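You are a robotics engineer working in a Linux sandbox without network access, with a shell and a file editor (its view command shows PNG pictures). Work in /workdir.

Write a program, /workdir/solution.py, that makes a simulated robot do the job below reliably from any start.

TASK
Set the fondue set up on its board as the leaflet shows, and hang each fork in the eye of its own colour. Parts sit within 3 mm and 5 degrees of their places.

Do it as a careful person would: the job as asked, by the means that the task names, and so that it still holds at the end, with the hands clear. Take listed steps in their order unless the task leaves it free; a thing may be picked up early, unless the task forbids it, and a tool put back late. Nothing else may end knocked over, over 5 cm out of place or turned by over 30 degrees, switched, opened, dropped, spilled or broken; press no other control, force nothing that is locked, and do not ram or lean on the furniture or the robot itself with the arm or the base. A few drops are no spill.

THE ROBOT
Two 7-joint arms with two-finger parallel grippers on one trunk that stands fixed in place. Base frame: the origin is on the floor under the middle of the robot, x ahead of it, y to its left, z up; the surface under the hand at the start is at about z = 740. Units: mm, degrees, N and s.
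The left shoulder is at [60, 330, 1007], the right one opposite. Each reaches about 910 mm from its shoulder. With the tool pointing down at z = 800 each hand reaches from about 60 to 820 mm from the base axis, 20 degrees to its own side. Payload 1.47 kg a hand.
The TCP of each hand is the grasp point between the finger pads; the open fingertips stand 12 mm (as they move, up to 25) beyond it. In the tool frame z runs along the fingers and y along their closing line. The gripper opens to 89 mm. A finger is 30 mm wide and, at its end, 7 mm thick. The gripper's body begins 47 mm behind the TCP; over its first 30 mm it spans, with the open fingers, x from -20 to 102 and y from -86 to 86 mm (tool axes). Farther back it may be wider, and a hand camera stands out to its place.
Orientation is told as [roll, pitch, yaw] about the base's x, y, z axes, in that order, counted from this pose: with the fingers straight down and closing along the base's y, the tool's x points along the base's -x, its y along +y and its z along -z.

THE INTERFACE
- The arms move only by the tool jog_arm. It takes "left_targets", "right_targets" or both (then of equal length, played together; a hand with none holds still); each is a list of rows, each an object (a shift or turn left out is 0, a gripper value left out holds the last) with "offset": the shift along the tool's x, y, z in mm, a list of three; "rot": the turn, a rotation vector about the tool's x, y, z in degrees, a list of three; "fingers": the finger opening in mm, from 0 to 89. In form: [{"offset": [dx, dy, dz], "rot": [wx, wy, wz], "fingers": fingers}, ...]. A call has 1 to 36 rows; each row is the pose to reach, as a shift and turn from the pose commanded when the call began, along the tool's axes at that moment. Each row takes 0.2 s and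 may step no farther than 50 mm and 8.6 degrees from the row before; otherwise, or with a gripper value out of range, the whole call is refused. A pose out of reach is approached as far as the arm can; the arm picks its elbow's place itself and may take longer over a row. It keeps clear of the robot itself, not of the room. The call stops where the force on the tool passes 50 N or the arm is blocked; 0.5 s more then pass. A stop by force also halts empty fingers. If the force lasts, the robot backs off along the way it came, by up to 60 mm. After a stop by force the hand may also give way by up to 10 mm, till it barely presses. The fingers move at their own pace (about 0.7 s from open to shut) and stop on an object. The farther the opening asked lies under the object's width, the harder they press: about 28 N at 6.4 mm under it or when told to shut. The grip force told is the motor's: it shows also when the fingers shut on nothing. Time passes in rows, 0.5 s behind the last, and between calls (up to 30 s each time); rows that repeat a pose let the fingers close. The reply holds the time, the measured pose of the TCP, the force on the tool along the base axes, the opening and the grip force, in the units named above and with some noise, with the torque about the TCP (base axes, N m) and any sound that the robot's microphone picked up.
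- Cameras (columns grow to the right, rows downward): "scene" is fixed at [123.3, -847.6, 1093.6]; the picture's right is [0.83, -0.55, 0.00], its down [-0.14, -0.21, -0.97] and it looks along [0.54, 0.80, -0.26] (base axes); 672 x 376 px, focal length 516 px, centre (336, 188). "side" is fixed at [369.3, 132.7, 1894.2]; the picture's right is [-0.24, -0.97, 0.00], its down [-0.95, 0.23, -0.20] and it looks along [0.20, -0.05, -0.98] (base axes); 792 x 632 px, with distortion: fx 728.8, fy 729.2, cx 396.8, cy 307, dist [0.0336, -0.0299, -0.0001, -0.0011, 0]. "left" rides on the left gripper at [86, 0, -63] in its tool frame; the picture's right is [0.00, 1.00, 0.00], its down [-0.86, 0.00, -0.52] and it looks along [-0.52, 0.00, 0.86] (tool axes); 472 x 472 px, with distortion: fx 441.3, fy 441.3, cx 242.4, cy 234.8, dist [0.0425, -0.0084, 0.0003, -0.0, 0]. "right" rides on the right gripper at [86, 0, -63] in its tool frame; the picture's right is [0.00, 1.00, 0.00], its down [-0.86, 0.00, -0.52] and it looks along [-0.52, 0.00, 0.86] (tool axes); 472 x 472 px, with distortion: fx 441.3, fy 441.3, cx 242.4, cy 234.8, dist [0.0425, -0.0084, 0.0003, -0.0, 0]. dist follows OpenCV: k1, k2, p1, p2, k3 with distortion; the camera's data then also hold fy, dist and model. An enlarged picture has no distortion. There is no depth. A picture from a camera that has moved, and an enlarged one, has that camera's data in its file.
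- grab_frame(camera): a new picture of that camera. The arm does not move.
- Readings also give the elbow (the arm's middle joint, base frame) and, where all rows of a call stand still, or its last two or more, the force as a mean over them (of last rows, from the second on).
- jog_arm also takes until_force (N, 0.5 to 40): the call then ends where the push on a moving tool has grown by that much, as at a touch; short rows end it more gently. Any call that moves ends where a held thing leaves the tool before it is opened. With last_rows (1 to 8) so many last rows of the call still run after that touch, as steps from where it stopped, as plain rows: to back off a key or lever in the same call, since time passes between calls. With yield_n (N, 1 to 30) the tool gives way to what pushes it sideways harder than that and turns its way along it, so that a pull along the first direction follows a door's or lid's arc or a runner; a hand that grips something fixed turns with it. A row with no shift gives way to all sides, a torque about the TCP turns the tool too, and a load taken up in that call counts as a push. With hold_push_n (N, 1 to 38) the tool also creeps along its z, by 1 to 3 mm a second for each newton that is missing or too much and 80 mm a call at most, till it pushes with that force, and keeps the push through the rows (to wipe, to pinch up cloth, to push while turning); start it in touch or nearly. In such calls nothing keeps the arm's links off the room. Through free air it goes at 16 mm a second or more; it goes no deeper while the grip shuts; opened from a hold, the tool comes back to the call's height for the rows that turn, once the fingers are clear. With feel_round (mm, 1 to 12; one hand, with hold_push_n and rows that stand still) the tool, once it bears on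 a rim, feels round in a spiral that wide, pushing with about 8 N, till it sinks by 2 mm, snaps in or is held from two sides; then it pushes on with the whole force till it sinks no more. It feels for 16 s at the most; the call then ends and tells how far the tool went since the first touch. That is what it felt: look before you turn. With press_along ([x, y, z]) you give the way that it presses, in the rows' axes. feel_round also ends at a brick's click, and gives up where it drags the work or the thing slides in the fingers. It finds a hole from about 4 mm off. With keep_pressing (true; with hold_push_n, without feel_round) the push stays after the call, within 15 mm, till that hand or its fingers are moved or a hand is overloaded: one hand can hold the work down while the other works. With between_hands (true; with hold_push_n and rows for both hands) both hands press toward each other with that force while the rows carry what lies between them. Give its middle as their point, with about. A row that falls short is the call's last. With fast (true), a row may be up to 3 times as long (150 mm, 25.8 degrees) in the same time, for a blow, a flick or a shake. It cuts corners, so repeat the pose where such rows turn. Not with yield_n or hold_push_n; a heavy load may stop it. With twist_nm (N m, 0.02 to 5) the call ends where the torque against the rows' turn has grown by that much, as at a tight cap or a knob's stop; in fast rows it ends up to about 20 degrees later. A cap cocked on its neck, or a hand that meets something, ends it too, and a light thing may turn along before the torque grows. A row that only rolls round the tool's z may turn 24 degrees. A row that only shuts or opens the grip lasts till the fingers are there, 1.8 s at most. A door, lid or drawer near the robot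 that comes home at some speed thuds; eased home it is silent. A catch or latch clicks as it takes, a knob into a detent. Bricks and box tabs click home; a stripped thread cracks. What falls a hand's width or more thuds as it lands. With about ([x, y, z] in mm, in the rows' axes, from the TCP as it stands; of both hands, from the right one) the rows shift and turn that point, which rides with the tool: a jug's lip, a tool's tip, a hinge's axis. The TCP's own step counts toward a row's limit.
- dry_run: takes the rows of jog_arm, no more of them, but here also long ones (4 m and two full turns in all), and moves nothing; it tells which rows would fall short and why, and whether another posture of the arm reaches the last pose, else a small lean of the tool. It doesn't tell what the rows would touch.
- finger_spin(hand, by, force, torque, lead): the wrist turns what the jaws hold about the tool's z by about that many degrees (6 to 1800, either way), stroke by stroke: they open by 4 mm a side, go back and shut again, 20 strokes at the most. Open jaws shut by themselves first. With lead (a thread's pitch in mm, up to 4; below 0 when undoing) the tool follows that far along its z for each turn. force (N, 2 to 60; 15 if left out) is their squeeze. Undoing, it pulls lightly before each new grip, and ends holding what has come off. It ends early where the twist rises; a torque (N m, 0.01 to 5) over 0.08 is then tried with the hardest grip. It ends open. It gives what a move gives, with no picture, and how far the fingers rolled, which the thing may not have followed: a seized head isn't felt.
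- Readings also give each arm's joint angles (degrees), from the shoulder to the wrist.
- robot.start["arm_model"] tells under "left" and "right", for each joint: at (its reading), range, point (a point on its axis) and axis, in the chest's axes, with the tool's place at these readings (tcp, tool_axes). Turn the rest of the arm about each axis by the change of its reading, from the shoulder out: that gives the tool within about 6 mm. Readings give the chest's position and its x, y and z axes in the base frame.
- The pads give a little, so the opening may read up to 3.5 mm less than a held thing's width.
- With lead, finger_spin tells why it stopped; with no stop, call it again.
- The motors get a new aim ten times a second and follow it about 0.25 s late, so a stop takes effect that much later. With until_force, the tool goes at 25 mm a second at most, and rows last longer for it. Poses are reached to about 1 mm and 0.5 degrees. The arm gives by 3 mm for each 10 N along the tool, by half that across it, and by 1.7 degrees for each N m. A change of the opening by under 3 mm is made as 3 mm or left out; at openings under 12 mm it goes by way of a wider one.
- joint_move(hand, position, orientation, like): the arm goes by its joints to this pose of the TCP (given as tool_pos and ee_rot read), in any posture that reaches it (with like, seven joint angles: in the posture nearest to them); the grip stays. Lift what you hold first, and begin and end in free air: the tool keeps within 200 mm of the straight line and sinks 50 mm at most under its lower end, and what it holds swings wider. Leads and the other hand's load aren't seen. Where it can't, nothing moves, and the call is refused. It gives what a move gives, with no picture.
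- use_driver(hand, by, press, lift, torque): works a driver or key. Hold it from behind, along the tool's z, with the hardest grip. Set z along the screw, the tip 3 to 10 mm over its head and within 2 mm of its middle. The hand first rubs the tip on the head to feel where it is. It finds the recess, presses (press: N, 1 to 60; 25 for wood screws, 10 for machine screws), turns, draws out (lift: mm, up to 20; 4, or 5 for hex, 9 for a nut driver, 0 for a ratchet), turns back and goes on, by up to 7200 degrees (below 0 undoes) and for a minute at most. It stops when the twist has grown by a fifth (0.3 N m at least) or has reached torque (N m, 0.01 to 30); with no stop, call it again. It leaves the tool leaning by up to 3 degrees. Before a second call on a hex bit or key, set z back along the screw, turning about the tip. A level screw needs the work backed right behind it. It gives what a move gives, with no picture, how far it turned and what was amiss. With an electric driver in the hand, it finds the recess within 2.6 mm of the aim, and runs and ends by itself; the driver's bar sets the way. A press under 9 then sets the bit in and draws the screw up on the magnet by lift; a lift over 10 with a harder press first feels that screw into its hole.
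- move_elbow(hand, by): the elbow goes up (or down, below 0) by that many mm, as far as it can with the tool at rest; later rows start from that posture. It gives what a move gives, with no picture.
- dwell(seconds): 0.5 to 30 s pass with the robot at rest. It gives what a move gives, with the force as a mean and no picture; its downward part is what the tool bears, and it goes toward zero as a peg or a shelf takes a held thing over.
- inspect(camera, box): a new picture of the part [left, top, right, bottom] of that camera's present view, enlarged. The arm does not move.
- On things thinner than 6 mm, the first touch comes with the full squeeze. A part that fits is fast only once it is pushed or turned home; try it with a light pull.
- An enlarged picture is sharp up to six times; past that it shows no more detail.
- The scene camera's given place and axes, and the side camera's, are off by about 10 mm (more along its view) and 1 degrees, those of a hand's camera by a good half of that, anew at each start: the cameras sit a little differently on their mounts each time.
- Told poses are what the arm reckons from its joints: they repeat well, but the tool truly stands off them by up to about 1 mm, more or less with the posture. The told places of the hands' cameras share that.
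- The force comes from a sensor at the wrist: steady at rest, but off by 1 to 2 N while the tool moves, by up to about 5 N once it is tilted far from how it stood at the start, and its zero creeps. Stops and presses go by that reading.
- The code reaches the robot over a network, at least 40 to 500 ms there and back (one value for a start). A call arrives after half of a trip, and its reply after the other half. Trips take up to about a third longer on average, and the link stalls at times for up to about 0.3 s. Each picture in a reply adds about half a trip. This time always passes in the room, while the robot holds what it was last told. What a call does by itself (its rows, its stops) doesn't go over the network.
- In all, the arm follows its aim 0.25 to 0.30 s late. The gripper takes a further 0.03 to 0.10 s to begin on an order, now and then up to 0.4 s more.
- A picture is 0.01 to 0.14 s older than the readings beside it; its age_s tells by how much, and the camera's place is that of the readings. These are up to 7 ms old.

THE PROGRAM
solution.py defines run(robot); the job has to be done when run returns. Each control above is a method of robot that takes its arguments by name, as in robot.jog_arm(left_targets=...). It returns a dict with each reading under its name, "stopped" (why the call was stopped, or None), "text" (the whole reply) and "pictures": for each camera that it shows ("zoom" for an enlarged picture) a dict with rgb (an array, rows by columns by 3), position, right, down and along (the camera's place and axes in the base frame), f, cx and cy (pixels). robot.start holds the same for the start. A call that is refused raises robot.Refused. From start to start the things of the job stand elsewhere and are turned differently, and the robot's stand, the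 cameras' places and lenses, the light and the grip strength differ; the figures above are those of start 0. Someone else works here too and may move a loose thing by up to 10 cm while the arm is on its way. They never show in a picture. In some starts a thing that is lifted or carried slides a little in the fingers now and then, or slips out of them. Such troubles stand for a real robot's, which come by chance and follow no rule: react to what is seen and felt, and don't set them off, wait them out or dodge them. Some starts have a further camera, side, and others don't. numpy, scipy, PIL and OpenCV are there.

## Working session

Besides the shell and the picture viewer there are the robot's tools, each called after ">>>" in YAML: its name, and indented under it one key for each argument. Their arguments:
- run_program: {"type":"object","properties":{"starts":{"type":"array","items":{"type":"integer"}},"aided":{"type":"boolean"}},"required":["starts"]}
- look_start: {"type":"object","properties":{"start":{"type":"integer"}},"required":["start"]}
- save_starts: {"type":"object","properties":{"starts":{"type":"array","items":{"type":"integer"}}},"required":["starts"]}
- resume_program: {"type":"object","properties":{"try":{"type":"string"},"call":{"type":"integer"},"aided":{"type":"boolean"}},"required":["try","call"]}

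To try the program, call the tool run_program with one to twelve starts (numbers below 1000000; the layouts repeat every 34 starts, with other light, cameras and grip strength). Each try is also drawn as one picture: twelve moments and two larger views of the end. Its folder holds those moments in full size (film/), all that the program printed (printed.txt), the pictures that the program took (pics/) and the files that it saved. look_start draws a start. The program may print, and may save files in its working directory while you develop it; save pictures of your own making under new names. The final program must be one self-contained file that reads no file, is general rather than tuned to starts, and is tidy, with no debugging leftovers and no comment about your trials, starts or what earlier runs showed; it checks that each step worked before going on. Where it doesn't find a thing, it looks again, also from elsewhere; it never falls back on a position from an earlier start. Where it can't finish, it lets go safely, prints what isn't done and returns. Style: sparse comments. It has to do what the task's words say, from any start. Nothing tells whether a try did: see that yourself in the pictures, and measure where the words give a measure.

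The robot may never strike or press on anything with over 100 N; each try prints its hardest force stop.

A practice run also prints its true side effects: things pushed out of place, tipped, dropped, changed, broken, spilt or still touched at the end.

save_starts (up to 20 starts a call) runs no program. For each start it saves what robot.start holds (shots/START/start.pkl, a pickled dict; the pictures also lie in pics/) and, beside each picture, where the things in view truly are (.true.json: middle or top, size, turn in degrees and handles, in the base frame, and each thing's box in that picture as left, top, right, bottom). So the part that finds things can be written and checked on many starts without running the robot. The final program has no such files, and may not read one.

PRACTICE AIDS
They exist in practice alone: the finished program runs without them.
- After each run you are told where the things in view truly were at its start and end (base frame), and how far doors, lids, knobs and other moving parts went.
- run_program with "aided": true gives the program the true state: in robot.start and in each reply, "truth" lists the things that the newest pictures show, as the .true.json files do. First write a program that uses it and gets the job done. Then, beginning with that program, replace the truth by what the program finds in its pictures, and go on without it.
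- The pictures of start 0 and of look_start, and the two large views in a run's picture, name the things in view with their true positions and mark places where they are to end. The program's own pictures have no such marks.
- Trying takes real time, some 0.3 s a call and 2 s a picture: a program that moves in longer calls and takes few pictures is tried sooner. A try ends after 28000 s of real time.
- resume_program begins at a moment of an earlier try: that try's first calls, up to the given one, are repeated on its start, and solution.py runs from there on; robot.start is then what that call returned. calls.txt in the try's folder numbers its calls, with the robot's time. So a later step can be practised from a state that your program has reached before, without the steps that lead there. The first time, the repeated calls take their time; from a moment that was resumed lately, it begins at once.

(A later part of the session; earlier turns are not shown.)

```bash
cd /workdir && cat src/c_vision* src/d_shapes*
```

```text
# ---------------------------------------------------------------- vision

CAMERA = shift(86, 0, -63) @ turn("y", -31.11) @ turn("z", 90)
UNSEEN = 0.3  # the score of an edge point that a picture does not show


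def ramp(values, zero, one):
    return np.clip((values - zero) / (one - zero), 0, 1)


def sample(image, pixels, mode=cv2.INTER_LINEAR):
    flat = np.float32(pixels).reshape(-1, 2)
    padded = np.resize(flat, (-(-len(flat) // 512) * 512 or 512, 2)).reshape(-1, 512, 2)
    values = cv2.remap(image, padded, None, mode, borderMode=cv2.BORDER_REPLICATE)
    return values.reshape(-1, *image.shape[2:])[:len(flat)].reshape(*pixels.shape[:-1], *image.shape[2:])


def circle(radius, z, count, x=0.0, y=0.0):
    angles = 2 * np.pi * (np.arange(count) + 0.5) / count
    return np.c_[x + radius * np.cos(angles), y + radius * np.sin(angles), np.full(count, z)]


def segment(a, b, count):
    return np.array(a) + np.subtract(b, a) * ((np.arange(count) + 0.5) / count)[:, None]


@dataclass
class Shape:
    """What a thing looks like, in its own frame."""

    rims: list = field(default_factory=list)  # (radius, z, x, y) of circles about z
    lines: list = field(default_factory=list)  # (from, to)
    tubes: list = field(default_factory=list)  # (inner, outer, low, high, x, y) of solids that hide things
    walls: list = field(default_factory=list)  # (radius, low, high, x, y) of round walls seen in profile
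    paint: list = field(default_factory=list)  # (colour, points); the first patch is centred, and leads a search
    reach: float = 0.0  # how far out the features lie that show its turn; 0 if it is round
    period: float = 360.0

    @cached_property
    def bare(self):
        """The same without the table round it."""
        return replace(self, paint=[patch for patch in self.paint if patch[0] != "table"])

    def joined(self, other, pose):
        """The edges of this shape with those of another that stands upright at the pose."""
        def at(middle):
            return apply(pose, [(*(middle or (0, 0)), 0)])[0, :2]

        up = pose[2, 3]
        return Shape(
            self.rims + [(radius, z + up, *at(middle)) for radius, z, *middle in other.rims],
            self.lines + [apply(pose, line) for line in other.lines],
            self.tubes + [(a, b, low + up, high + up, *at(middle)) for a, b, low, high, *middle in other.tubes],
            self.walls + [(radius, low + up, high + up, *at(middle)) for radius, low, high, *middle in other.walls],
            reach=self.reach)

    def hides(self, points, eye):
        hidden = np.zeros(len(points), bool)
        rays = eye - points
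        rise = np.where(np.abs(rays[:, 2]) < 1e-6, 1e-6, rays[:, 2])
        for inner, outer, low, high, *middle in self.tubes:
            ends = np.clip((np.array([[low + 0.3], [high - 0.3]]) - points[:, 2]) / rise, 0, 1)
            near, far = ends.min(0), ends.max(0)
            start, step = points[:, :2] - (middle or (0, 0)), rays[:, :2]
            closest = np.clip(-(start * step).sum(1) / ((step ** 2).sum(1) + 1e-9), near, far)
            radii = [length(start + step * share[:, None]) for share in (closest, near, far)]
            hidden |= (far > near) & (radii[0] < outer - 0.15) & (np.maximum(radii[1], radii[2]) > inner + 0.15)
        return hidden

    def outline(self, eye, spacing):
        """Points on the edges that are seen from the eye, and the edges' directions there."""
        lines, points, tangents = list(self.lines), [], []
        for radius, z, *middle in self.rims:
            count = int(np.clip(2 * np.pi * radius / spacing, 12, 120))
            points.append(circle(radius, z, count, *middle))
            tangents.append(np.cross((0, 0, 1), circle(1, 0, count)))
        for radius, low, high, *middle in self.walls:
            towards = eye[:2] - (middle or (0, 0))
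            if length(towards) > radius * 1.2:
                for side in (1, -1):
                    angle = np.arctan2(towards[1], towards[0]) + side * np.arccos(radius / length(towards))
                    x, y = np.add(middle or (0, 0), (radius * np.cos(angle), radius * np.sin(angle)))
                    lines.append(((x, y, low), (x, y, high)))
        for a, b in lines:
            way = np.subtract(b, a)
            seen = length(np.cross(way, unit(eye - a)))
            points.append(segment(a, b, int(np.clip(seen / spacing, 1, 30))))
            tangents.append(np.tile(unit(way), (len(points[-1]), 1)))
        points, tangents = np.vstack(points), np.vstack(tangents)
        visible = ~self.hides(points, eye)
        return points[visible], tangents[visible]


class View:
    """One picture of a hand's camera."""

    def __init__(self, picture, hand):
        axes = Rotation.from_matrix(np.transpose([picture[key] for key in ("right", "down", "along")]))
        self.hand, self.gap = hand, hand.gap
        self.tool = frame(hand.pose[:3, 3], axes.as_matrix() @ CAMERA[:3, :3].T)
        self.focus, self.centre = picture["f"], np.float32([picture["cx"], picture["cy"]]) - 0.5
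        self.distortion = picture.get("dist", (0, 0))[:2]
        self.rgb = np.float32(picture["rgb"]) / 255
        self.size = np.float32(self.rgb.shape[1::-1])
        self.lab = cv2.GaussianBlur(cv2.cvtColor(self.rgb, cv2.COLOR_RGB2Lab), (0, 0), 0.8)
        self.maps = {}

    @property
    def camera(self):
        return self.tool @ CAMERA @ self.hand.mount

    def pixels(self, points):
        """Pixels of points in the camera's frame."""
        flat = points[..., :2] / np.maximum(points[..., 2:], 1)
        square = np.minimum(flat[..., :1] ** 2 + flat[..., 1:] ** 2, 1)
        return flat * (self.focus * (1 + square * (self.distortion[0] + self.distortion[1] * square))) + self.centre

    def project(self, points):
        return self.pixels(apply(inverse(self.camera), points))

    def ground(self, pixels, z):
        rays = np.c_[(pixels - self.centre) / self.focus, np.ones(len(pixels))] @ self.camera[:3, :3].T
        return self.camera[:3, 3] + rays * (z - self.camera[2, 3]) / np.minimum(rays[:, 2:], -0.4)

    def grain(self, pose):
        """Millimetres to a pixel at this pose."""
        return length(pose[:3, 3] - self.camera[:3, 3]) / self.focus

    @property
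    def finger_depth(self):
        key = self.hand.mount.tobytes()
        if key not in self.maps:
            self.maps[key] = self.cast_fingers(CAMERA @ self.hand.mount)
        return self.maps[key]

    def cast_fingers(self, mount):
        grid = np.stack(np.meshgrid(*[np.arange(0, n, 2.0) for n in self.size]), -1)
        rays = np.dstack([(grid - self.centre) / self.focus, np.ones(grid.shape[:2])]) @ mount[:3, :3].T
        tip, half, depth = fingertip(self.gap), self.gap / 2, np.full(grid.shape[:2], 1e4, np.float32)
        for side, (thick, end) in itertools.product((1, -1), ((9, tip + 1), (15, tip - 12), (30, tip - 36))):
            corners = np.array([(-16, side * (half - 0.3), -50), (16.5, side * (half + thick), end)])
            hits = (corners[:, None, None] - mount[:3, 3]) / (rays + 1e-9)
            enter, leave = hits.min(0).max(-1), hits.max(0).min(-1)
            depth = np.where((enter < leave) & (enter < depth), np.float32(enter), depth)
        return cv2.erode(depth, np.ones((3, 3)))

    def shows(self, points, pixels):
        inside = (np.minimum(pixels, self.size - 1 - pixels).min(-1) > 3) & (points[..., 2] > 20)
        return inside & (points[..., 2] < sample(self.finger_depth, pixels / 2, cv2.INTER_NEAREST) + 1)

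    @cached_property
    def colours(self):
        rgb = cv2.GaussianBlur(self.rgb, (0, 0), 1) * self.hand.balance
        hue, purity, value = cv2.split(cv2.cvtColor(rgb, cv2.COLOR_RGB2HSV))
        value = value / np.percentile(value[:len(value) * 3 // 5], 60)

        def tint(middle, width, least, most=1.0):
            near = ramp(np.abs(wrap(hue - middle)), 1.4 * width, 0.8 * width) * ramp(value, 0.15, 0.3)
            return near * ramp(purity, least - 0.12, least + 0.05) * ramp(purity, most + 0.13, most)

        maps = {"red": tint(3, 12, 0.52), "yellow": tint(54, 10, 0.68), "green": tint(118, 24, 0.45),
                "blue": tint(216, 24, 0.3), "purple": tint(290, 35, 0.28), "wood": tint(28, 20, 0.33),
                "pale": tint(52, 15, 0.26, 0.55) * ramp(value, 0.5, 0.8), "table": tint(102, 32, 0.16, 0.4),
                "paper": ramp(purity, 0.3, 0.18) * ramp(value, 0.7, 0.95), "dark": ramp(value, 0.62, 0.42),
                "white": ramp(purity, 0.23, 0.16) * ramp(value, 0.85, 1.15)}
        maps["paper"] *= 1 - maps["table"]
        return {name: np.uint8(255 * values) for name, values in maps.items()}

    def edge_field(self, blur):
        """Edge directions as doubled angles, weighed by contrast."""
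        if blur not in self.maps:
            if blur:
                self.maps[blur] = cv2.GaussianBlur(self.edge_field(0), (0, 0), blur) * float(np.hypot(1, blur / 1.8))
            else:
                gx, gy = (cv2.Sobel(self.lab, -1, i, 1 - i, scale=1 / 8) for i in (1, 0))
                power = (gx * gx + gy * gy).sum(-1, keepdims=True) + 2.0 ** 2
                self.maps[0] = np.dstack([(gx * gx - gy * gy).sum(-1), 2 * (gx * gy).sum(-1)]) / power
        return self.maps[blur]

    def facing(self, shape, pose, spacing):
        """The shape's edge points that face this camera, in the shape's frame."""
        return shape.outline((inverse(pose) @ self.camera)[:3, 3], spacing * self.grain(pose))

    def outline(self, shape, pose, others=(), spacing=4.0):
        """The shape's edge points that this picture shows."""
        eye = self.camera[None, :3, 3]
        points, tangents = self.facing(shape, pose, spacing)
        seen = apply(inverse(self.camera) @ pose, points)
        keep = self.shows(seen, self.pixels(seen))
        for other, place in others:
            keep &= ~other.hides(apply(inverse(place) @ pose, points), apply(inverse(place), eye)[0])
        return points[keep], tangents[keep], keep.mean()

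    def normals(self, relative, points, tangents):
        seen = apply(relative, points)
        pixels = self.pixels(seen)
        along = unit(self.pixels(seen + 0.2 * tangents @ np.swapaxes(relative[..., :3, :3], -1, -2)) - pixels)
        return seen, pixels, along[..., ::-1] * np.float32((-1, 1))

    def edge_score(self, poses, points, tangents, step=0.0):
        """For each pose: how well the points lie on edges of their own direction, within about the step."""
        if not len(points):
            return np.zeros(len(poses))
        seen, pixels, normal = self.normals(np.float32(inverse(self.camera) @ poses), points, tangents)
        values = sample(self.edge_field(round(0.5 * step / self.grain(poses[len(poses) // 2]))), pixels)
        x, y = normal[..., 0], normal[..., 1]
        agree = np.minimum(values[..., 0] * (x * x - y * y) + values[..., 1] * 2 * x * y, 1)
        return np.where(self.shows(seen, pixels), agree, UNSEEN).mean(-1)

    def evidence(self, shape, pose):
        """How many edge points bear out the pose, less those that gainsay it; what it hides counts nothing."""
        points, tangents, _ = self.outline(shape, pose)
        return len(points) * (self.edge_score(pose[None], points, tangents, 0.25)[0] - UNSEEN)

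    def paint_scores(self, poses, paint):
        """For each pose and patch of paint: how many of its points have the colour, and how many are shown."""
        relative, hits, counts = np.float32(inverse(self.camera) @ poses), [], []
        for colour, points in paint:
            seen = np.float32(apply(relative, points))
            pixels = self.pixels(seen)
            shown = self.shows(seen, pixels)
            values = sample(self.colours[colour.split()[-1]], pixels) / np.float32(255)
            hits.append(((1 - values if colour.startswith("not") else values) * shown).mean(-1))
            counts.append(shown.mean(-1))
        return np.array(hits), np.array(counts)

    def edge_points(self, relative, points, tangents, window):
        """Where the nearest strong edges cross the points' normals: pixels, normals and weights."""
        _, pixels, normal = self.normals(relative, points, tangents)
        steps = np.arange(-window - 1, window + 1.01, 0.5)
        profiles = sample(self.lab, pixels[:, None] + normal[:, None] * steps[:, None], cv2.INTER_CUBIC)
        slope, steps = length(profiles[:, 2:] - profiles[:, :-2]), steps[2:-2]
        before, here, after = slope[:, :-2], slope[:, 1:-1], slope[:, 2:]
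        merit = np.sqrt(here) * ((here >= after) & (here > before)) * np.exp(-(steps / window) ** 2 * 1.5)
        pick = np.arange(len(points)), merit.argmax(1)
        bend = np.minimum(before[pick] - 2 * here[pick] + after[pick], -1e-6)
        moves = steps[pick[1]] + np.clip(0.25 * (before[pick] - after[pick]) / bend, -0.5, 0.5)
        return pixels + normal * moves[:, None], normal, (merit[pick] > 0) * ramp(here[pick], 1, 6)


def paint_score(views, poses, shape):
    hits, counts = np.sum([view.paint_scores(poses, shape.paint) for view in views], 0)
    return (hits / np.maximum(counts, 0.6)).mean(0)


def adjust(views, shape, arrange, spread, others=(), windows=(4, 2.5, 1.5)):
    """Fits numbers to the edges. arrange(numbers) gives the shape's pose and a correction of the camera."""
    numbers, spread = np.zeros(len(spread)), np.maximum(spread, 1e-4)
    for window in windows:
        pose, correction = arrange(numbers)
        matches = []
        for view in views:
            points, tangents, _ = view.outline(shape, pose, others)
            if len(points):
                relative = inverse(view.camera @ correction) @ pose
                matches.append((view, points, *view.edge_points(relative, points, tangents, window)))
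        if not matches:
            break

        def misses(trial):
            pose, correction = arrange(trial)
            return np.concatenate([((view.pixels(apply(inverse(view.camera @ correction) @ pose, points)) - goal)
                                    * normal).sum(1) for view, points, goal, normal, _ in matches])

        weights = np.concatenate([match[-1] for match in matches])
        for _ in range(4):
            miss = misses(numbers)
            slopes = np.transpose([misses(numbers + 0.01 * axis) - miss for axis in np.eye(len(spread))]) / 0.01
            trust = 0.2 * weights / (1 + (miss / (0.3 * window)) ** 2)
            normal_matrix = slopes.T @ (slopes * trust[:, None]) + np.diag(spread ** -2.0)
            numbers = numbers - np.linalg.solve(normal_matrix, slopes.T @ (trust * miss) + numbers / spread ** 2)
    return numbers


@dataclass
class Sighting:
    pose: np.ndarray
    edges: float
    paint: float
    share: float

    @property
    def quality(self):
        return (self.edges + self.paint) / 2 * min(1, 0.4 + self.share)


def swings(pivot, pose, sixes):
    """The pose moved by each of the sixes, in the pivot's frame."""
    return pivot @ nudge(sixes) @ inverse(pivot) @ pose


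def refine(views, shape, pose, spread, pivot, others=()):
    six = adjust(views, shape, lambda six: (swings(pivot, pose, six), np.eye(4)), spread, others)
    return swings(pivot, pose, six)


def judge(view, shape, pose, others=()):
    points, tangents, share = view.outline(shape, pose, others)
    edges = view.edge_score(pose[None], points, tangents)[0]
    if not shape.paint:
        return Sighting(pose, edges, 1.0, share)
    hits, counts = view.paint_scores(pose[None], shape.paint)
    return Sighting(pose, edges, hits.sum() / max(counts.sum(), 0.5), share)


def track(view, shape, pose, span, spread, pivot=None, others=(), lever=None):
    """The best pose within the span of the given one, fitted as freely as the spread allows."""
    pivot = shift(*pose[:3, 3]) if pivot is None else pivot
    span = np.array(span, float)
    scale = np.r_[1, 1, 1, np.full(3, np.radians(1) * (lever or shape.reach or 1))]
    step = max(1.2 * view.grain(pose), (np.prod((2 * span * scale)[span > 0]) / 2500) ** (1 / max(1, (span > 0).sum())))
    while span.any():
        points, tangents, _ = view.outline(shape, pose, others)
        thin = max(1, len(points) // 90)
        counts = np.ceil(span * scale / step).astype(int)
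        sixes = np.array(list(itertools.product(*[np.linspace(-s, s, 2 * n + 1) for s, n in zip(span, counts)])))
        poses = swings(pivot, pose, sixes)
        scores = view.edge_score(poses, points[::thin], tangents[::thin], step)
        if shape.paint:
            scores = scores + 0.5 * paint_score([view], poses, shape)
        pose = poses[(scores - 0.03 * length(sixes / np.maximum(span, 1e-6))).argmax()]
        span, step = (span > 0) * 1.5 * step / scale * (step > 2.5 * view.grain(pose)), step / 3
    return judge(view, shape, refine([view], shape, pose, spread, pivot, others), others)


def level(shape, distance, angle, rise=0.0):
    return np.array([distance, distance, rise, 0, 0, angle if shape.reach else 0])


def search(view, shape, rest, count, taken=()):
    """Sightings of the shape anywhere outside the taken prisms; rest is how it would lie at x = y = 0."""
    height = apply(rest, shape.paint[0][1])[:, 2].mean()
    corners = view.ground(np.array([(0, 0), (0, 1), (1, 0), (1, 1)]) * view.size, height)[:, :2]
    low, high = corners.min(0), corners.max(0)
    step = max(2.0, np.sqrt(np.prod(high - low)) / 170)
    grid = np.stack(np.meshgrid(*[np.arange(a, b, step) for a, b in zip(low, high)]), -1).reshape(-1, 2)
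    grid = grid[room_gaps(np.c_[grid, np.full(len(grid), rest[2, 3] + 5)], 0, taken) > 3]
    places = np.tile(np.eye(4), (len(grid), 1, 1))
    places[:, :2, 3] = grid
    places = places[view.paint_scores(places @ rest, shape.paint[:1])[0][0] > 0.3]
    if not len(places):
        return []
    places = places[::len(places) // 6000 + 1]
    turns = np.array([turn("z", yaw) @ rest for yaw in np.arange(0, shape.period if shape.reach else 1, 12)])
    poses = (places[:, None] @ turns).reshape(-1, 4, 4)
    scores = np.concatenate([paint_score([view], poses[i:i + 8000], shape) for i in range(0, len(poses), 8000)])
    best = np.argsort(-scores)[:4000]
    points, tangents = shape.outline(apply(inverse(rest), [(0, 0, TABLE + 2000)])[0], 3.0)
    thin = max(1, len(points) // 60)
    poses = poses[best]
    scores = scores[best] + 0.7 * view.edge_score(poses, points[::thin], tangents[::thin], step)
    sightings = []
    while len(sightings) < count and scores.max() > 0.5:
        pose = poses[scores.argmax()]
        sightings.append(track(view, shape, pose, level(shape, 6, 8), level(shape, 5, 5)))
        alike = np.abs(poses[:, :3, :3] - pose[:3, :3]).max((1, 2)) < 0.7
        scores[(length(poses[:, :2, 3] - pose[:2, 3]) < 18) & alike] = 0
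    return sightings


def locate(views, shape, pose, centre, rise, others):
    """Fits a pose to views from several sides, free in all ways; rise is how far up the first view's ray it may be."""
    random, pivot = np.random.default_rng(0), shift(z=centre)
    ray = (views[0].camera - pose @ pivot)[:3, 3]
    poses = np.tile(pose, (9000, 1, 1))
    poses[:, :3, 3] += np.outer(rise * (random.exponential(size=len(poses)) - 0.3), ray / ray[2])
    for step, swing in ((7, 24), (5, 12), (3, 6), (1.5, 3)):
        sixes = random.normal(size=(len(poses), 6)) * np.repeat((step, swing), 3) * random.random((len(poses), 1))
        poses = poses @ pivot @ nudge(sixes) @ inverse(pivot)
        scores = 0.7 * paint_score(views, poses, shape) - np.maximum(0, TABLE + 3 - (poses @ pivot)[:, 2, 3]) / 20
        for view in views:
            points, tangents = view.facing(shape, pose, 5)
            thin = max(1, len(points) // 45)
            scores += view.edge_score(poses, points[::thin], tangents[::thin], step) / len(views)
        poses = np.repeat(poses[np.argsort(-scores)[:20]], 150, 0)
        pose = poses[0]
    return refine(views, shape, pose, (3, 3, 3, 3, 3, 3), pose @ pivot, others)


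def agreement(views, shape, pose, others=()):
    """How well all the pictures together bear out the shape at this pose."""
    outlines = [(view, *view.outline(shape, pose, others)) for view in views]
    shown = [(view.edge_score(pose[None], points, tangents, 3)[0], len(points), share)
             for view, points, tangents, share in outlines if share > 0.3]
    if not shown:
        return 0.0
    edges, weights, shares = np.transpose(shown)
    paint = paint_score(views, pose[None], shape)[0]
    return Sighting(pose, np.average(edges, weights=weights), paint, shares.sum()).quality


def best_painted(views, shape, poses):
    scores = np.concatenate([paint_score(views, poses[i:i + 8000], shape) for i in range(0, len(poses), 8000)])
    return poses[scores.argmax()], scores.max()


def viewpoint(target, attitude, distance):
    """The pose of a tool with this attitude that has the target in plain view of its camera."""
    return frame(target, attitude[:3, :3]) @ frame(-apply(CAMERA, [(0, -0.1 * distance, distance)])[0])


def white_balance(view):
    """Gains that give the table, which fills most of the view, its usual green."""
    middle = np.median(view.rgb[:280].reshape(-1, 3), 0)
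    return np.float32(np.clip(np.array([0.86, 1, 0.72]) * middle[1] / middle, 0.8, 1.25))


def calibrate(views, shape, poses, guess):
    """The correction of the camera's mount and the shape's pose that agree with all views; also the misfit."""
    spread = np.array([8, 8, 8, 0.8, 0.8, 0.8, 20, 20, 3])
    points = [view.outline(shape, pose, spacing=12)[0] for view, pose in zip(views, poses)]
    goals = [view.project(apply(pose, own)) for view, pose, own in zip(views, poses, points)]

    def arrange(numbers):
        return guess @ standing(numbers[6], numbers[7], 0, numbers[8]), nudge(numbers[:6])

    def misses(numbers):
        pose, correction = arrange(numbers)
        return np.concatenate([view.pixels(apply(inverse(view.camera @ correction) @ pose, own)) - goal
                               for view, own, goal in zip(views, points, goals)]).ravel()

    rough = least_squares(lambda x: np.r_[0.1 * misses(x), x / spread], np.zeros(9), diff_step=1e-3).x
    fine = adjust(views, shape, lambda x: arrange(rough + x), spread, windows=(4, 3, 2, 1.5, 1.5))
    return (*arrange(rough + fine), np.sqrt(np.mean(misses(rough) ** 2)))


# ---------------------------------------------------------------- the set

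def spot(angle, radius, x=0.0):
    return x + radius * np.cos(np.radians(angle)), radius * np.sin(np.radians(angle))


def discs(z, *radii, count=8, at=(0, 0)):
    return np.vstack([circle(radius, z, count, *at) for radius in radii])


def polygon(corners):
    return list(zip(corners, np.roll(corners, 1, 0)))


# The board's frame lies on the table under the fork tree; x points away from the stove, y to the back.
STOVE_X = -162.0
BOARD_TOP = 20.0
SOCKETS = [spot(angle, 62, STOVE_X) for angle in (90, 210, 330)]
EYES = {colour: spot(60 * i, 36) for i, colour in enumerate(("red", "yellow", "green", "blue", "white", "purple"))}
EYE_TOP = 145.0
LUGS = [spot(angle, 62) for angle in (90, 210, 330)]
RACK = 21.0  # the height of the forks' axes as they are laid out

BOARD = Shape(
    rims=[(34.3, 25, STOVE_X, 0), (30, 26, STOVE_X, 0)]
    + [(radius, 38, *at) for at in SOCKETS for radius in (11, 7.3)]
    + [(radius, EYE_TOP, *at) for at in EYES.values() for radius in (11.1, 5.2)],
    lines=polygon([(55, 85, 19), (55, -85, 19), (-255, -85, 19), (-255, 85, 19)]),
    tubes=[(0, 11, 20, 38, *at) for at in SOCKETS] + [(0, 11, 131, EYE_TOP, *at) for at in EYES.values()]
    + [(0, 26, 133, 143), (0, 6, 20, 133)],
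    paint=[("dark", discs(EYE_TOP, 6, count=5))]
    + [(colour, discs(EYE_TOP, 8, count=5, at=at)) for colour, at in EYES.items()],
    reach=60)
BOWL = Shape(
    rims=[(29, 26), (26, 26), (29, 1)], tubes=[(25, 29, 0, 26), (0, 29, 0, 3)], walls=[(29, 1, 25)],
    paint=[("not table", discs(24, 6, 24)), ("wood", discs(24, 8, 20)), ("table", discs(8, 38, count=12))])
TIN = Shape(
    rims=[(23.5, 32), (20.4, 32), (23.5, 1)], tubes=[(0, 23.5, 0, 32)], walls=[(23.5, 1, 31)],
    paint=[("not table", discs(31, 6, 18)), ("blue", discs(28, 4, 12)), ("table", discs(10, 34, count=12))])
COVER = Shape(
    rims=[(28, 14), (13.7, 14), (29, 0.2)], tubes=[(13, 28.6, 0, 14)], walls=[(29, 1, 13)],
    paint=[("not table", discs(14, 17, 26)), ("wood", discs(14, 16.5, 26)), ("not wood", discs(7, 4)),
           ("table", discs(5, 37, count=12))])
SNUFFER = Shape(
    rims=[(18.2, 9), (18.9, 6), (6.1, 24), (7.9, 22)], tubes=[(0, 18.7, 6, 8.8), (0, 7.8, 8, 22.3)],
    walls=[(7.9, 10, 22)],
    paint=[("dark", discs(20, 2, 6)), ("not table", discs(8, 14)), ("table", discs(3, 27, count=12))])
LEG = Shape(
    rims=[(2.5, 80), (4, 78.3), (4, 70), (5.8, 70), (5.9, 1.2)], tubes=[(0, 5.8, 0, 70), (0, 3.9, 70, 78.3)],
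    walls=[(5.9, 3, 69), (4, 71, 78)], paint=[("dark", np.vstack([discs(z, 4.7) for z in (15, 40, 66)]))])
LEG_LYING = replace(LEG, reach=60, paint=[
    ("dark", segment((0, 0, 30), (0, 0, 40), 3)), ("dark", segment((0, 0, 0), (0, 0, 68), 8)),
    ("not dark", np.vstack([segment((0, y, -10), (0, y, 80), 5) for y in (14, -14)] + [(0, 0, -9), (0, 0, 86)]))])
PIN = Shape(rims=[(2.5, 80)], walls=[(4, 71, 78)])
LEG_IN_BLOCK = Shape(
    rims=[(4, 78.3), (5.8, 70), (6.1, 20)], tubes=LEG.tubes, walls=[(5.9, 22, 69)],
    paint=[("dark", discs(45, 3)), ("dark", discs(27, 3)), ("not dark", discs(80, 1, count=4)),
           ("not dark", discs(45, 13, count=12)), ("pale", discs(21, 15, count=12))])
RING = Shape(
    rims=[(54, 8), (54, 0), (43.9, 8), (40.5, 4), (40.5, 0)]
    + [(radius, z, *at) for at in LUGS for radius in (11.5, 4.9) for z in (0, 8)],
    tubes=[(44, 53.8, 0, 8.4), (40.7, 53.8, -0.4, 4.2)] + [(5.1, 11.3, -0.4, 8.4, *at) for at in LUGS],
    paint=[("dark", discs(8, 48, count=16)), ("dark", np.vstack([discs(8, 8, count=5, at=at) for at in LUGS])),
           ("not dark", discs(6, 30, 64, count=12))],
    reach=62, period=120)
SLAT = Shape(paint=[(colour, np.vstack([segment((-34, y, 0), (34, y, 0), 8) for y in (side, -side)]))
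                    for colour, side in (("pale", 13), ("not pale", 23))])
POT = Shape(
    rims=[(66.1, 66), (62.3, 68.5), (60, 19)], tubes=[(0, 59.3, 21, 66), (0, 65, 62, 66)]
    + [(0, 9.4 + (x - 70) / 28, 49, 67, x, 0) for x in range(70, 120, 6)],
    lines=[((70, side * 9.5, 58), (124, side * 11.5, 58)) for side in (1, -1)],
    paint=[("not table", discs(66, 25, 56)), ("table", discs(40, 88, count=12)),
           ("red", np.vstack([segment((75, y, 62), (120, y, 62), 5) for y in (5, -5)]))],
    reach=100)
GUARD = Shape(
    rims=[(68.1, 11.2), (39.5, 26), (36, 26)], tubes=[(36.3, 39.3, 10, 26), (36.3, 67.8, 10, 12)],
    paint=[("not table", discs(12, 46, 62)), ("table", discs(2, 78, count=12)), ("not wood", discs(12, 54))])


def fork_shape(colour):
    """Origin in the middle of the handle, z towards the handle's end, the tines side by side along y."""
    def octagon(width, z):
        return circle(width / 2 / np.cos(np.pi / 8), z, 8)

    head = [(0, y, z) for y, z in ((3.3, -129), (3, -150))]
    return Shape(
        lines=polygon(octagon(11, 35)) + polygon(octagon(13, 34)) + polygon(octagon(13, -34))
        + list(zip(octagon(13, 34), octagon(13, -34))) + [head, np.multiply(head, (1, -1, 1))],
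        tubes=[(0, 6.6, -34, 34.3)], walls=[(1.8, -124, -35)],
        paint=[(colour, segment((0, 0, -7), (0, 0, 7), 3)), (colour, segment((0, 0, -34), (0, 0, 34), 6)),
               (f"not {colour}", np.vstack([segment((0, y, -36), (0, y, 36), 4) for y in (14, -14)]))],
        reach=70)


SHAFT = Shape(walls=[(1.8, -110, -37)])
TABLE_EDGE = Shape(paint=[(colour, segment((x, -500, 0), (x, 500, 0), 30))
                          for colour, x in (("table", 8), ("table", 25), ("not table", -8), ("not table", -25))])
LEAFLET_LEAN = np.tan(np.radians(30))
LEAFLET = Shape(paint=[
    ("table", segment((-14, -200, 0), (-14, 200, 0), 16)),
    ("paper", segment((5, -205, 7), (5, 205, 7), 16)),
    ("paper", np.vstack([segment((0, y, 0), (100 * LEAFLET_LEAN, y, 100), 5) for y in (204, -204)])),
    ("table", np.vstack([segment((-10, y, 0), (30, y, 0), 4) for y in (235, -235)]))])
```

```bash
cd /workdir && cat src/e_things.py; cat dev/hook.py
```

```text
# ---------------------------------------------------------------- grips and things

LYING = turn("y", -90)


def pinch(bearing, tilt, low, top, width):
    """A grip across a part's z axis; the pads bear on it between the heights low and top."""
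    angle = np.radians(tilt)
    back = np.clip(0.4 * (top - low) / np.tan(max(angle, 0.01)), 7, 15 * np.cos(angle))
    return turn("z", bearing) @ shift(-back, 0, low) @ pointing(0, tilt) @ shift(15, 0, -fingertip(width))


def round_grips(low, top, width, tilts):
    return [(0.35 * tilt, pinch(bearing, tilt, low, top, width)) for bearing in range(-180, 180, 15) for tilt in tilts]


def ring_grips():
    depths = [(0, -9, 0), (4, -9, 12), (9, -9, 24), (8, 0.8, 0)]
    return [(cost, turn("z", lug + angle) @ shift(46.2) @ pinch(bearing, tilt, low, 7, 15))
            for lug in (90, 210, 330) for angle in (45, 60, 75) for bearing in (90, -90) for cost, low, tilt in depths]


def pot_grips():
    return [(0.45 * abs(tilt - 12) + 0.03 * abs(angle - 180) + 8 * (-100 < wrap(angle) * np.sign(bearing) < 0),
             turn("z", angle) @ shift(63.5, 0, 68) @ turn("y", 10) @ pinch(bearing, tilt, -24 - tilt / 5, 0, 6))
            for angle in range(45, 316, 15) for bearing in (90, -90) for tilt in (0, 15, 30)]


def end_grips(height, depths, tilts):
    """Grips on a rod that lies with its x axis up; the camera looks along it, past its upper end."""
    return [(abs(tilt - tilts[0]) + 2 * (depths[0] - depth),
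             shift(-depth, 0, height) @ pointing(180, tilt) @ shift(-15, 0, -fingertip(12)))
            for tilt in tilts for depth in depths]


def cross_grips(heights, depths):
    """Grips from above on a lying rod."""
    return [(0.3 * tilt + 3 * i + 2 * (depths[0] - depth),
             shift(z=height) @ inverse(LYING) @ pinch(bearing, tilt, -depth, 6, 12))
            for i, height in enumerate(heights) for depth in depths for bearing in (0, 180) for tilt in (0, 15, 30, 45)]


@dataclass
class Rod:
    """What more there is to a long thing, which may lie and then has to be stood up."""

    middle: float  # of its thick part
    tail: Shape  # tells one end from the other
    end_grips: list
    cross_grips: list


@dataclass(eq=False)
class Kind:
    shape: Shape
    radius: float
    extent: tuple  # along its z axis
    width: float  # between the pads
    opening: float
    engage: float  # how deep it goes into its place
    grips: list  # (cost, pose of the tool) while it stands
    rests: list  # (pose at x = y = 0, looks) for each way in which it may lie; the first is how it is laid out
    weight: float = 0.5
    period: float = 0.0  # the turn that brings it into the same place again; 0 if any will do
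    rod: Rod = None

    @property
    def hangs(self):
        return self.extent[0] < 0

    @property
    def sweep(self):
        return 126 if self.shape is POT else self.radius

    @property
    def centre(self):
        return self.rod.middle if self.rod else 0.7 * self.extent[1]

    def lies(self, pose):
        return bool(self.rod) and lean_of(pose) > 40

    def middle(self, pose):
        return apply(pose, [(30 * (self.shape is POT), 0, self.centre)])[0]

    def viewpoint(self, pose, tool):
        view = viewpoint(self.middle(pose), tool, 200 + self.sweep * 0.8)
        return at_height(view, max(view[2, 3], TABLE + 170, tool[2, 3] + 60))

    def axis(self, pose, count):
        return apply(pose, np.outer(np.linspace(*self.extent, count), (0, 0, 1)))

    def prisms(self, pose, lower=0.0):
        a, b = self.axis(pose, 2)
        top = max(a[2], b[2]) + self.radius * np.sin(np.radians(lean_of(pose))) - lower
        prisms = [rod(a, b, self.radius, top)]
        if self.shape is POT:
            prisms.append(rod(*apply(pose, [(75, 0, 58), (115, 0, 58)]), 12, top + lower))
        return prisms


@dataclass(eq=False)
class Thing:
    name: str
    kind: Kind
    place: np.ndarray  # in the board's frame
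    pose: np.ndarray = None  # while it is loose and in sight
    looks: Shape = None  # as it lies there
    sits: np.ndarray = None  # in the board's frame, once it is in place
    holder: list = field(default_factory=list)
    misses: list = field(default_factory=list)  # (hand, grip) of the tries that did not get hold of it
    placings: int = 0


def fondue_set(board):
    """The things in the leaflet's order; of like things, the far ones come first."""
    def far_first(at):
        return -apply(board, [(*at, 0)])[0, :2] @ (1, 0.5)

    def stove(z, yaw=0):
        return standing(STOVE_X, 0, z, yaw)

    def rests(shape, height=0.0, pose=np.eye(4)):
        """On the table and on the board."""
        return [(shift(z=TABLE + height) @ pose, shape), (shift(z=TABLE + BOARD_TOP + height) @ pose, shape.bare)]

    def fork(shape):
        ends = end_grips(29.5, (10.8, 8, 5.3, 4), (60, 64, 56, 68, 52))
        grips = [(cost, turn("z", yaw) @ grip) for yaw in range(0, 360, 15) for cost, grip in ends[::4]]
        return Kind(shape, 6.5, (-150, 35), 12.5, 22, 115, grips,
                    [(shift(z=TABLE + RACK) @ LYING, shape)] + rests(shape, 6.5, LYING),
                    rod=Rod(0, SHAFT, ends, cross_grips((-15, 5, 22), (8, 5.3, 4))))

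    bowl = Kind(BOWL, 29, (0, 26), 57, 74, 6, round_grips(9, 25, 58, (0, 12, 24, 36)), rests(BOWL))
    tin = Kind(TIN, 23.5, (0, 32), 46.5, 62, 23, round_grips(24.5, 31.5, 47, (0, 10, 20, 30)), rests(TIN))
    cover = Kind(COVER, 29, (0, 14), 57, 74, 10, round_grips(2.5, 13, 58, (0, 12, 24, 33)), rests(COVER))
    snuffer = Kind(SNUFFER, 19, (0, 24), 15.5, 32, 6, round_grips(10, 23, 16, (0, 12, 24, 36, 46)), rests(SNUFFER))
    leg = Kind(LEG, 6, (0, 80), 11.5, 28, 18, round_grips(46, 70, 12, (12, 24, 36, 48, 57)),
               [(shift(z=TABLE + 5), LEG_IN_BLOCK)] + rests(LEG_LYING, 6, LYING @ shift(z=-35)) + rests(LEG),
               rod=Rod(35, PIN, end_grips(62, (4.8, 3.5), (52, 48, 56, 60, 44)), cross_grips((35, 20, 55), (4.8, 3.5))))
    ring = Kind(RING, 74, (0, 8), 14.5, 27, 10, ring_grips(), rests(RING, 12)[:1] + rests(RING), 1, 120)
    pot = Kind(POT, 66, (0, 69), 7.5, 26, 10, pot_grips(), rests(POT), 4.5, 360)
    guard = Kind(GUARD, 68, (0, 26), 78, 89, 10, round_grips(13.5, 25, 79, (0, 10, 20, 30)), rests(GUARD), 1)
    forks = {colour: fork(fork_shape(colour)) for colour in EYES}
    return [Thing("burner bowl", bowl, stove(20)), Thing("fuel tin", tin, stove(24)),
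            Thing("burner cover", cover, stove(46)), Thing("snuffer", snuffer, stove(54)),
            *[Thing(f"leg {i + 1}", leg, shift(*at, 20)) for i, at in enumerate(sorted(SOCKETS, key=far_first))],
            Thing("stove ring", ring, stove(90)), Thing("pot", pot, stove(90, -90)),
            Thing("splash guard", guard, stove(149)),
            *[Thing(f"{colour} fork", forks[colour], shift(*EYES[colour], EYE_TOP + 35))
              for colour in sorted(EYES, key=lambda colour: far_first(EYES[colour]))]]


# ---- dev logging
import pickle as _pk, time as _time, traceback as _tb
np.set_printoptions(precision=1,suppress=True,linewidth=190)
class _Log:
    def __init__(s, r): s.r=r; s.start=r.start; s.Refused=r.Refused; s.log=[]; s.last=dict(r.start); s.truth=r.start.get('truth') or []; s.tag='survey'; s.n=0; s.hand='left'; s.p0=0; s.f=open('out.txt','w')
    def say(s,*a,loud=False):
        t=' '.join(str(x) for x in a); print('[%d %.0fs]'%(s.n,s.last['time_s']),t,file=s.f,flush=True)
        if loud: print('[%d]'%s.n,t[:150])
    def __getattr__(s, n):
        def f(**k):
            s.n+=1
            o=getattr(s.r,n)(**k)
            s.last.update({a:b for a,b in o.items() if a not in('pictures','truth')})
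            if o.get('truth') is not None: s.truth=o['truth']
            for c,p in (o.get('pictures') or {}).items():
                s.log.append(dict(tag=s.tag,call=s.n,hand=k.get('camera'),pic={a:b for a,b in p.items() if a!='rgb'},read={a:b for a,b in s.last.items() if a not in('pictures','truth','text','arm_model')},truth=o.get('truth'),extra=dict(EXTRA)))
            if o.get('stopped') and 'changed by as much' not in o['stopped']: s.say('   [stopped]',o['stopped'][:75] if 'left the tool' not in o['stopped'] else 'left the tool','moved',(np.array(o[s.hand+'_tool_pos'])-s.p0).round(),'gap',o[s.hand+'_finger_gap'],loud=True)
            t=o.get('text') or ''
            if 'sound' in t or 'hear' in t: s.say('   [sound]',[l for l in t.split('\n') if 'sound' in l or 'hear' in l])
            return o
        return f
EXTRA={}; _R=None; _S=[]; _J=None
_TN={'snuffer':'burner snuffer','pot':'fondue pot'}
def _tp(t):
    c=np.array(t['centre']); z=t['foot_top_z'][0]; n=t['name']
    if n=='stove ring': return standing(c[0],c[1],c[2]-4,t['yaw'])@shift(0,-9.7)
    if n=='fondue pot': return standing(c[0],c[1],z,t['yaw']-90)@shift(-30)
    if 'fork' in n: return shift(*c) if t['foot_top_z'][1]-z>100 else standing(*c,t['yaw']+90)@shift(-57.5)
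    if 'board' in n: return standing(c[0],c[1],z,t['yaw'])@shift(100)
    return standing(c[0],c[1],z,0)
def _err(name,pose):
    n=_TN.get(name,'stove leg' if 'leg' in name else name.replace(' fork',' fondue fork')); T=[_tp(t) for t in _R.truth if t['name']==n]
    if not T or pose is None: return ''
    T=min(T,key=lambda T:offset(T,pose)); return 'err%s'%(pose-T)[:3,3]
_track=track
def track(*a,**k): s=_track(*a,**k); _S.append(s); return s
def _sc(): t=' '.join('%.2f/%.2f'%(s.edges,s.paint) for s in _S[-6:]); _S.clear(); return t
def _wrap(cls,name,after=None,before=None):
    old=getattr(cls,name)
    def f(self,*a,**k):
        if before: before(self,*a,**k)
        try: r=old(self,*a,**k)
        except Setback as e:
            if not hasattr(e,'told'): e.told=1; _R.say('  SETBACK',_R.tag,'in',name+':',str(e)[:45] if 'left the tool' not in str(e) else 'slip',_sc(),loud=True)
            raise
        if after: after(self,r,*a,**k)
        return r
    setattr(cls,name,f)
def _tag(t,**ex): _R.tag=t; EXTRA.clear(); EXTRA.update(ex,mounts={h.name:(h.mount,h.balance) for h in _J.hands},board=_J.board,leaflet=_J.leaflet,things={t.name:(t.pose,t.sits) for t in _J.things})
def _nm(t): return t.name.replace(' ','_')
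_wrap(Room,'calibrate',lambda s,r,h:_R.say('mount',h.name,as_six(h.mount),_err('fondue board',s.board),_sc()),lambda s,h:_tag('board'))
_wrap(Room,'find_board',lambda s,r,v:_R.say('board found',s.board[:3,3],'%.1f'%yaw_of(s.board),_err('fondue board',s.board),_sc()))
_wrap(Room,'survey',lambda s,r:_R.say('brink',[h.brink for h in s.hands],'leaflet',s.leaflet[:2,3],'missing',[t.name for t in s.things if t.pose is None],_sc()[:0]))
_wrap(Room,'find',lambda s,r,t,h:_R.say('  found',t.name,'sits' if t.sits is not None else t.pose[:3,3],_err(t.name,t.pose),_sc()[:0]),lambda s,t,h:_tag('find '+_nm(t)))
_wrap(Room,'confirm',lambda s,r,v,t,sp:_R.say('  confirm',_sc(),_err(t.name,t.pose)))
_wrap(Room,'verify',lambda s,r,v,t,p:_R.say('  verify',t.name,r,_sc(),t.sits is not None and (t.sits-t.place)[:3,3],_err(t.name,s.pose_of(t)),loud=False))
_ag=agreement; _A=[0]
def agreement(*a,**k): _A[0]=_ag(*a,**k); return _A[0]
def _rel(s,t):
    p=s.pose_of(t)
    if p is None: return ''
    return '%s rel %s lean %.1f yaw %.1f'%('sits' if t.sits is not None else 'loose',(inverse(s.board@t.place)@p)[:3,3],lean_of(p),wrap(yaw_of(p)-yaw_of(s.board@t.place),t.kind.period or 360))
_wrap(Room,'examine',lambda s,r,t,p,l,e=():_R.say('  examine',t.name,r,'%.2f'%_A[0],_rel(s,t),_err(t.name,s.pose_of(t)),_sc()[:0],loud=t.sits is None),lambda s,t,p,l,e=():_tag('examine '+_nm(t),pose=p,n_earlier=len(e)))
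_wrap(Job,'pick',lambda s,r,p,t:(_R.say('  picked gap',p.hand.gap,'force',_R.last[p.hand.name+'_finger_force']),setattr(_R,'hand',p.hand.name),setattr(_R,'p0',p.hand.pose[:3,3])),lambda s,p,t:(_tag('look '+_nm(t),grip=p.choice[0]),_R.say(t.name,p.hand.name,'tilt %.0f margin %.0f'%(180-lean_of(t.pose@p.choice[0]),p.margin))))
_wrap(Job,'sight',lambda s,r,h,t,held,b=None:_R.say('  sight',_sc(),'held moved',as_six(inverse(held)@r[0]),'SLID' if length(as_six(inverse(held)@r[0]))>4 else '','board',(r[1]@t.place-s.board@t.place)[:2,3],'%.1f'%wrap(yaw_of(r[1])-yaw_of(s.board)),_err('fondue board',r[1])),lambda s,h,t,held,b=None:_tag(('sight ' if b is None else 'hover ')+_nm(t),held=held))
_wrap(Job,'lower',lambda s,r,h,k,tool:_R.say('  lower' if r<6 else '  lower %s HIGH'%_R.tag,'%.1f'%r,h.force,loud=r>=6))
_wrap(Job,'let_go',None,lambda s,h,t,p:_tag('after '+_nm(t),pose=p))
_wrap(Job,'set_down',lambda s,r,h,t,p,held:_R.say('  set down',t.name,p[:3,3],loud=True))
for _n in ('transfer','deliver','withdraw','refind_board'): _wrap(Job,_n)
ALWAYS=False
if ALWAYS:
    _v=Room.verify
    def _vv(s,v,t,p):
        _v(s,v,t,p); t.sits=None; return False
    Room.verify=_vv
_init=Job.__init__
def _i(s,r):
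    global _J; _init(s,r); _J=s
Job.__init__=_i
_run=run
def run(robot):
    global _R; _R=_Log(robot)
    try: _run(_R)
    finally:
        import resource; _pk.dump(_R.log,open('log.pkl','wb')); print('rss',resource.getrusage(0).ru_maxrss//1000,'time %.0f'%_R.last['time_s'])
```

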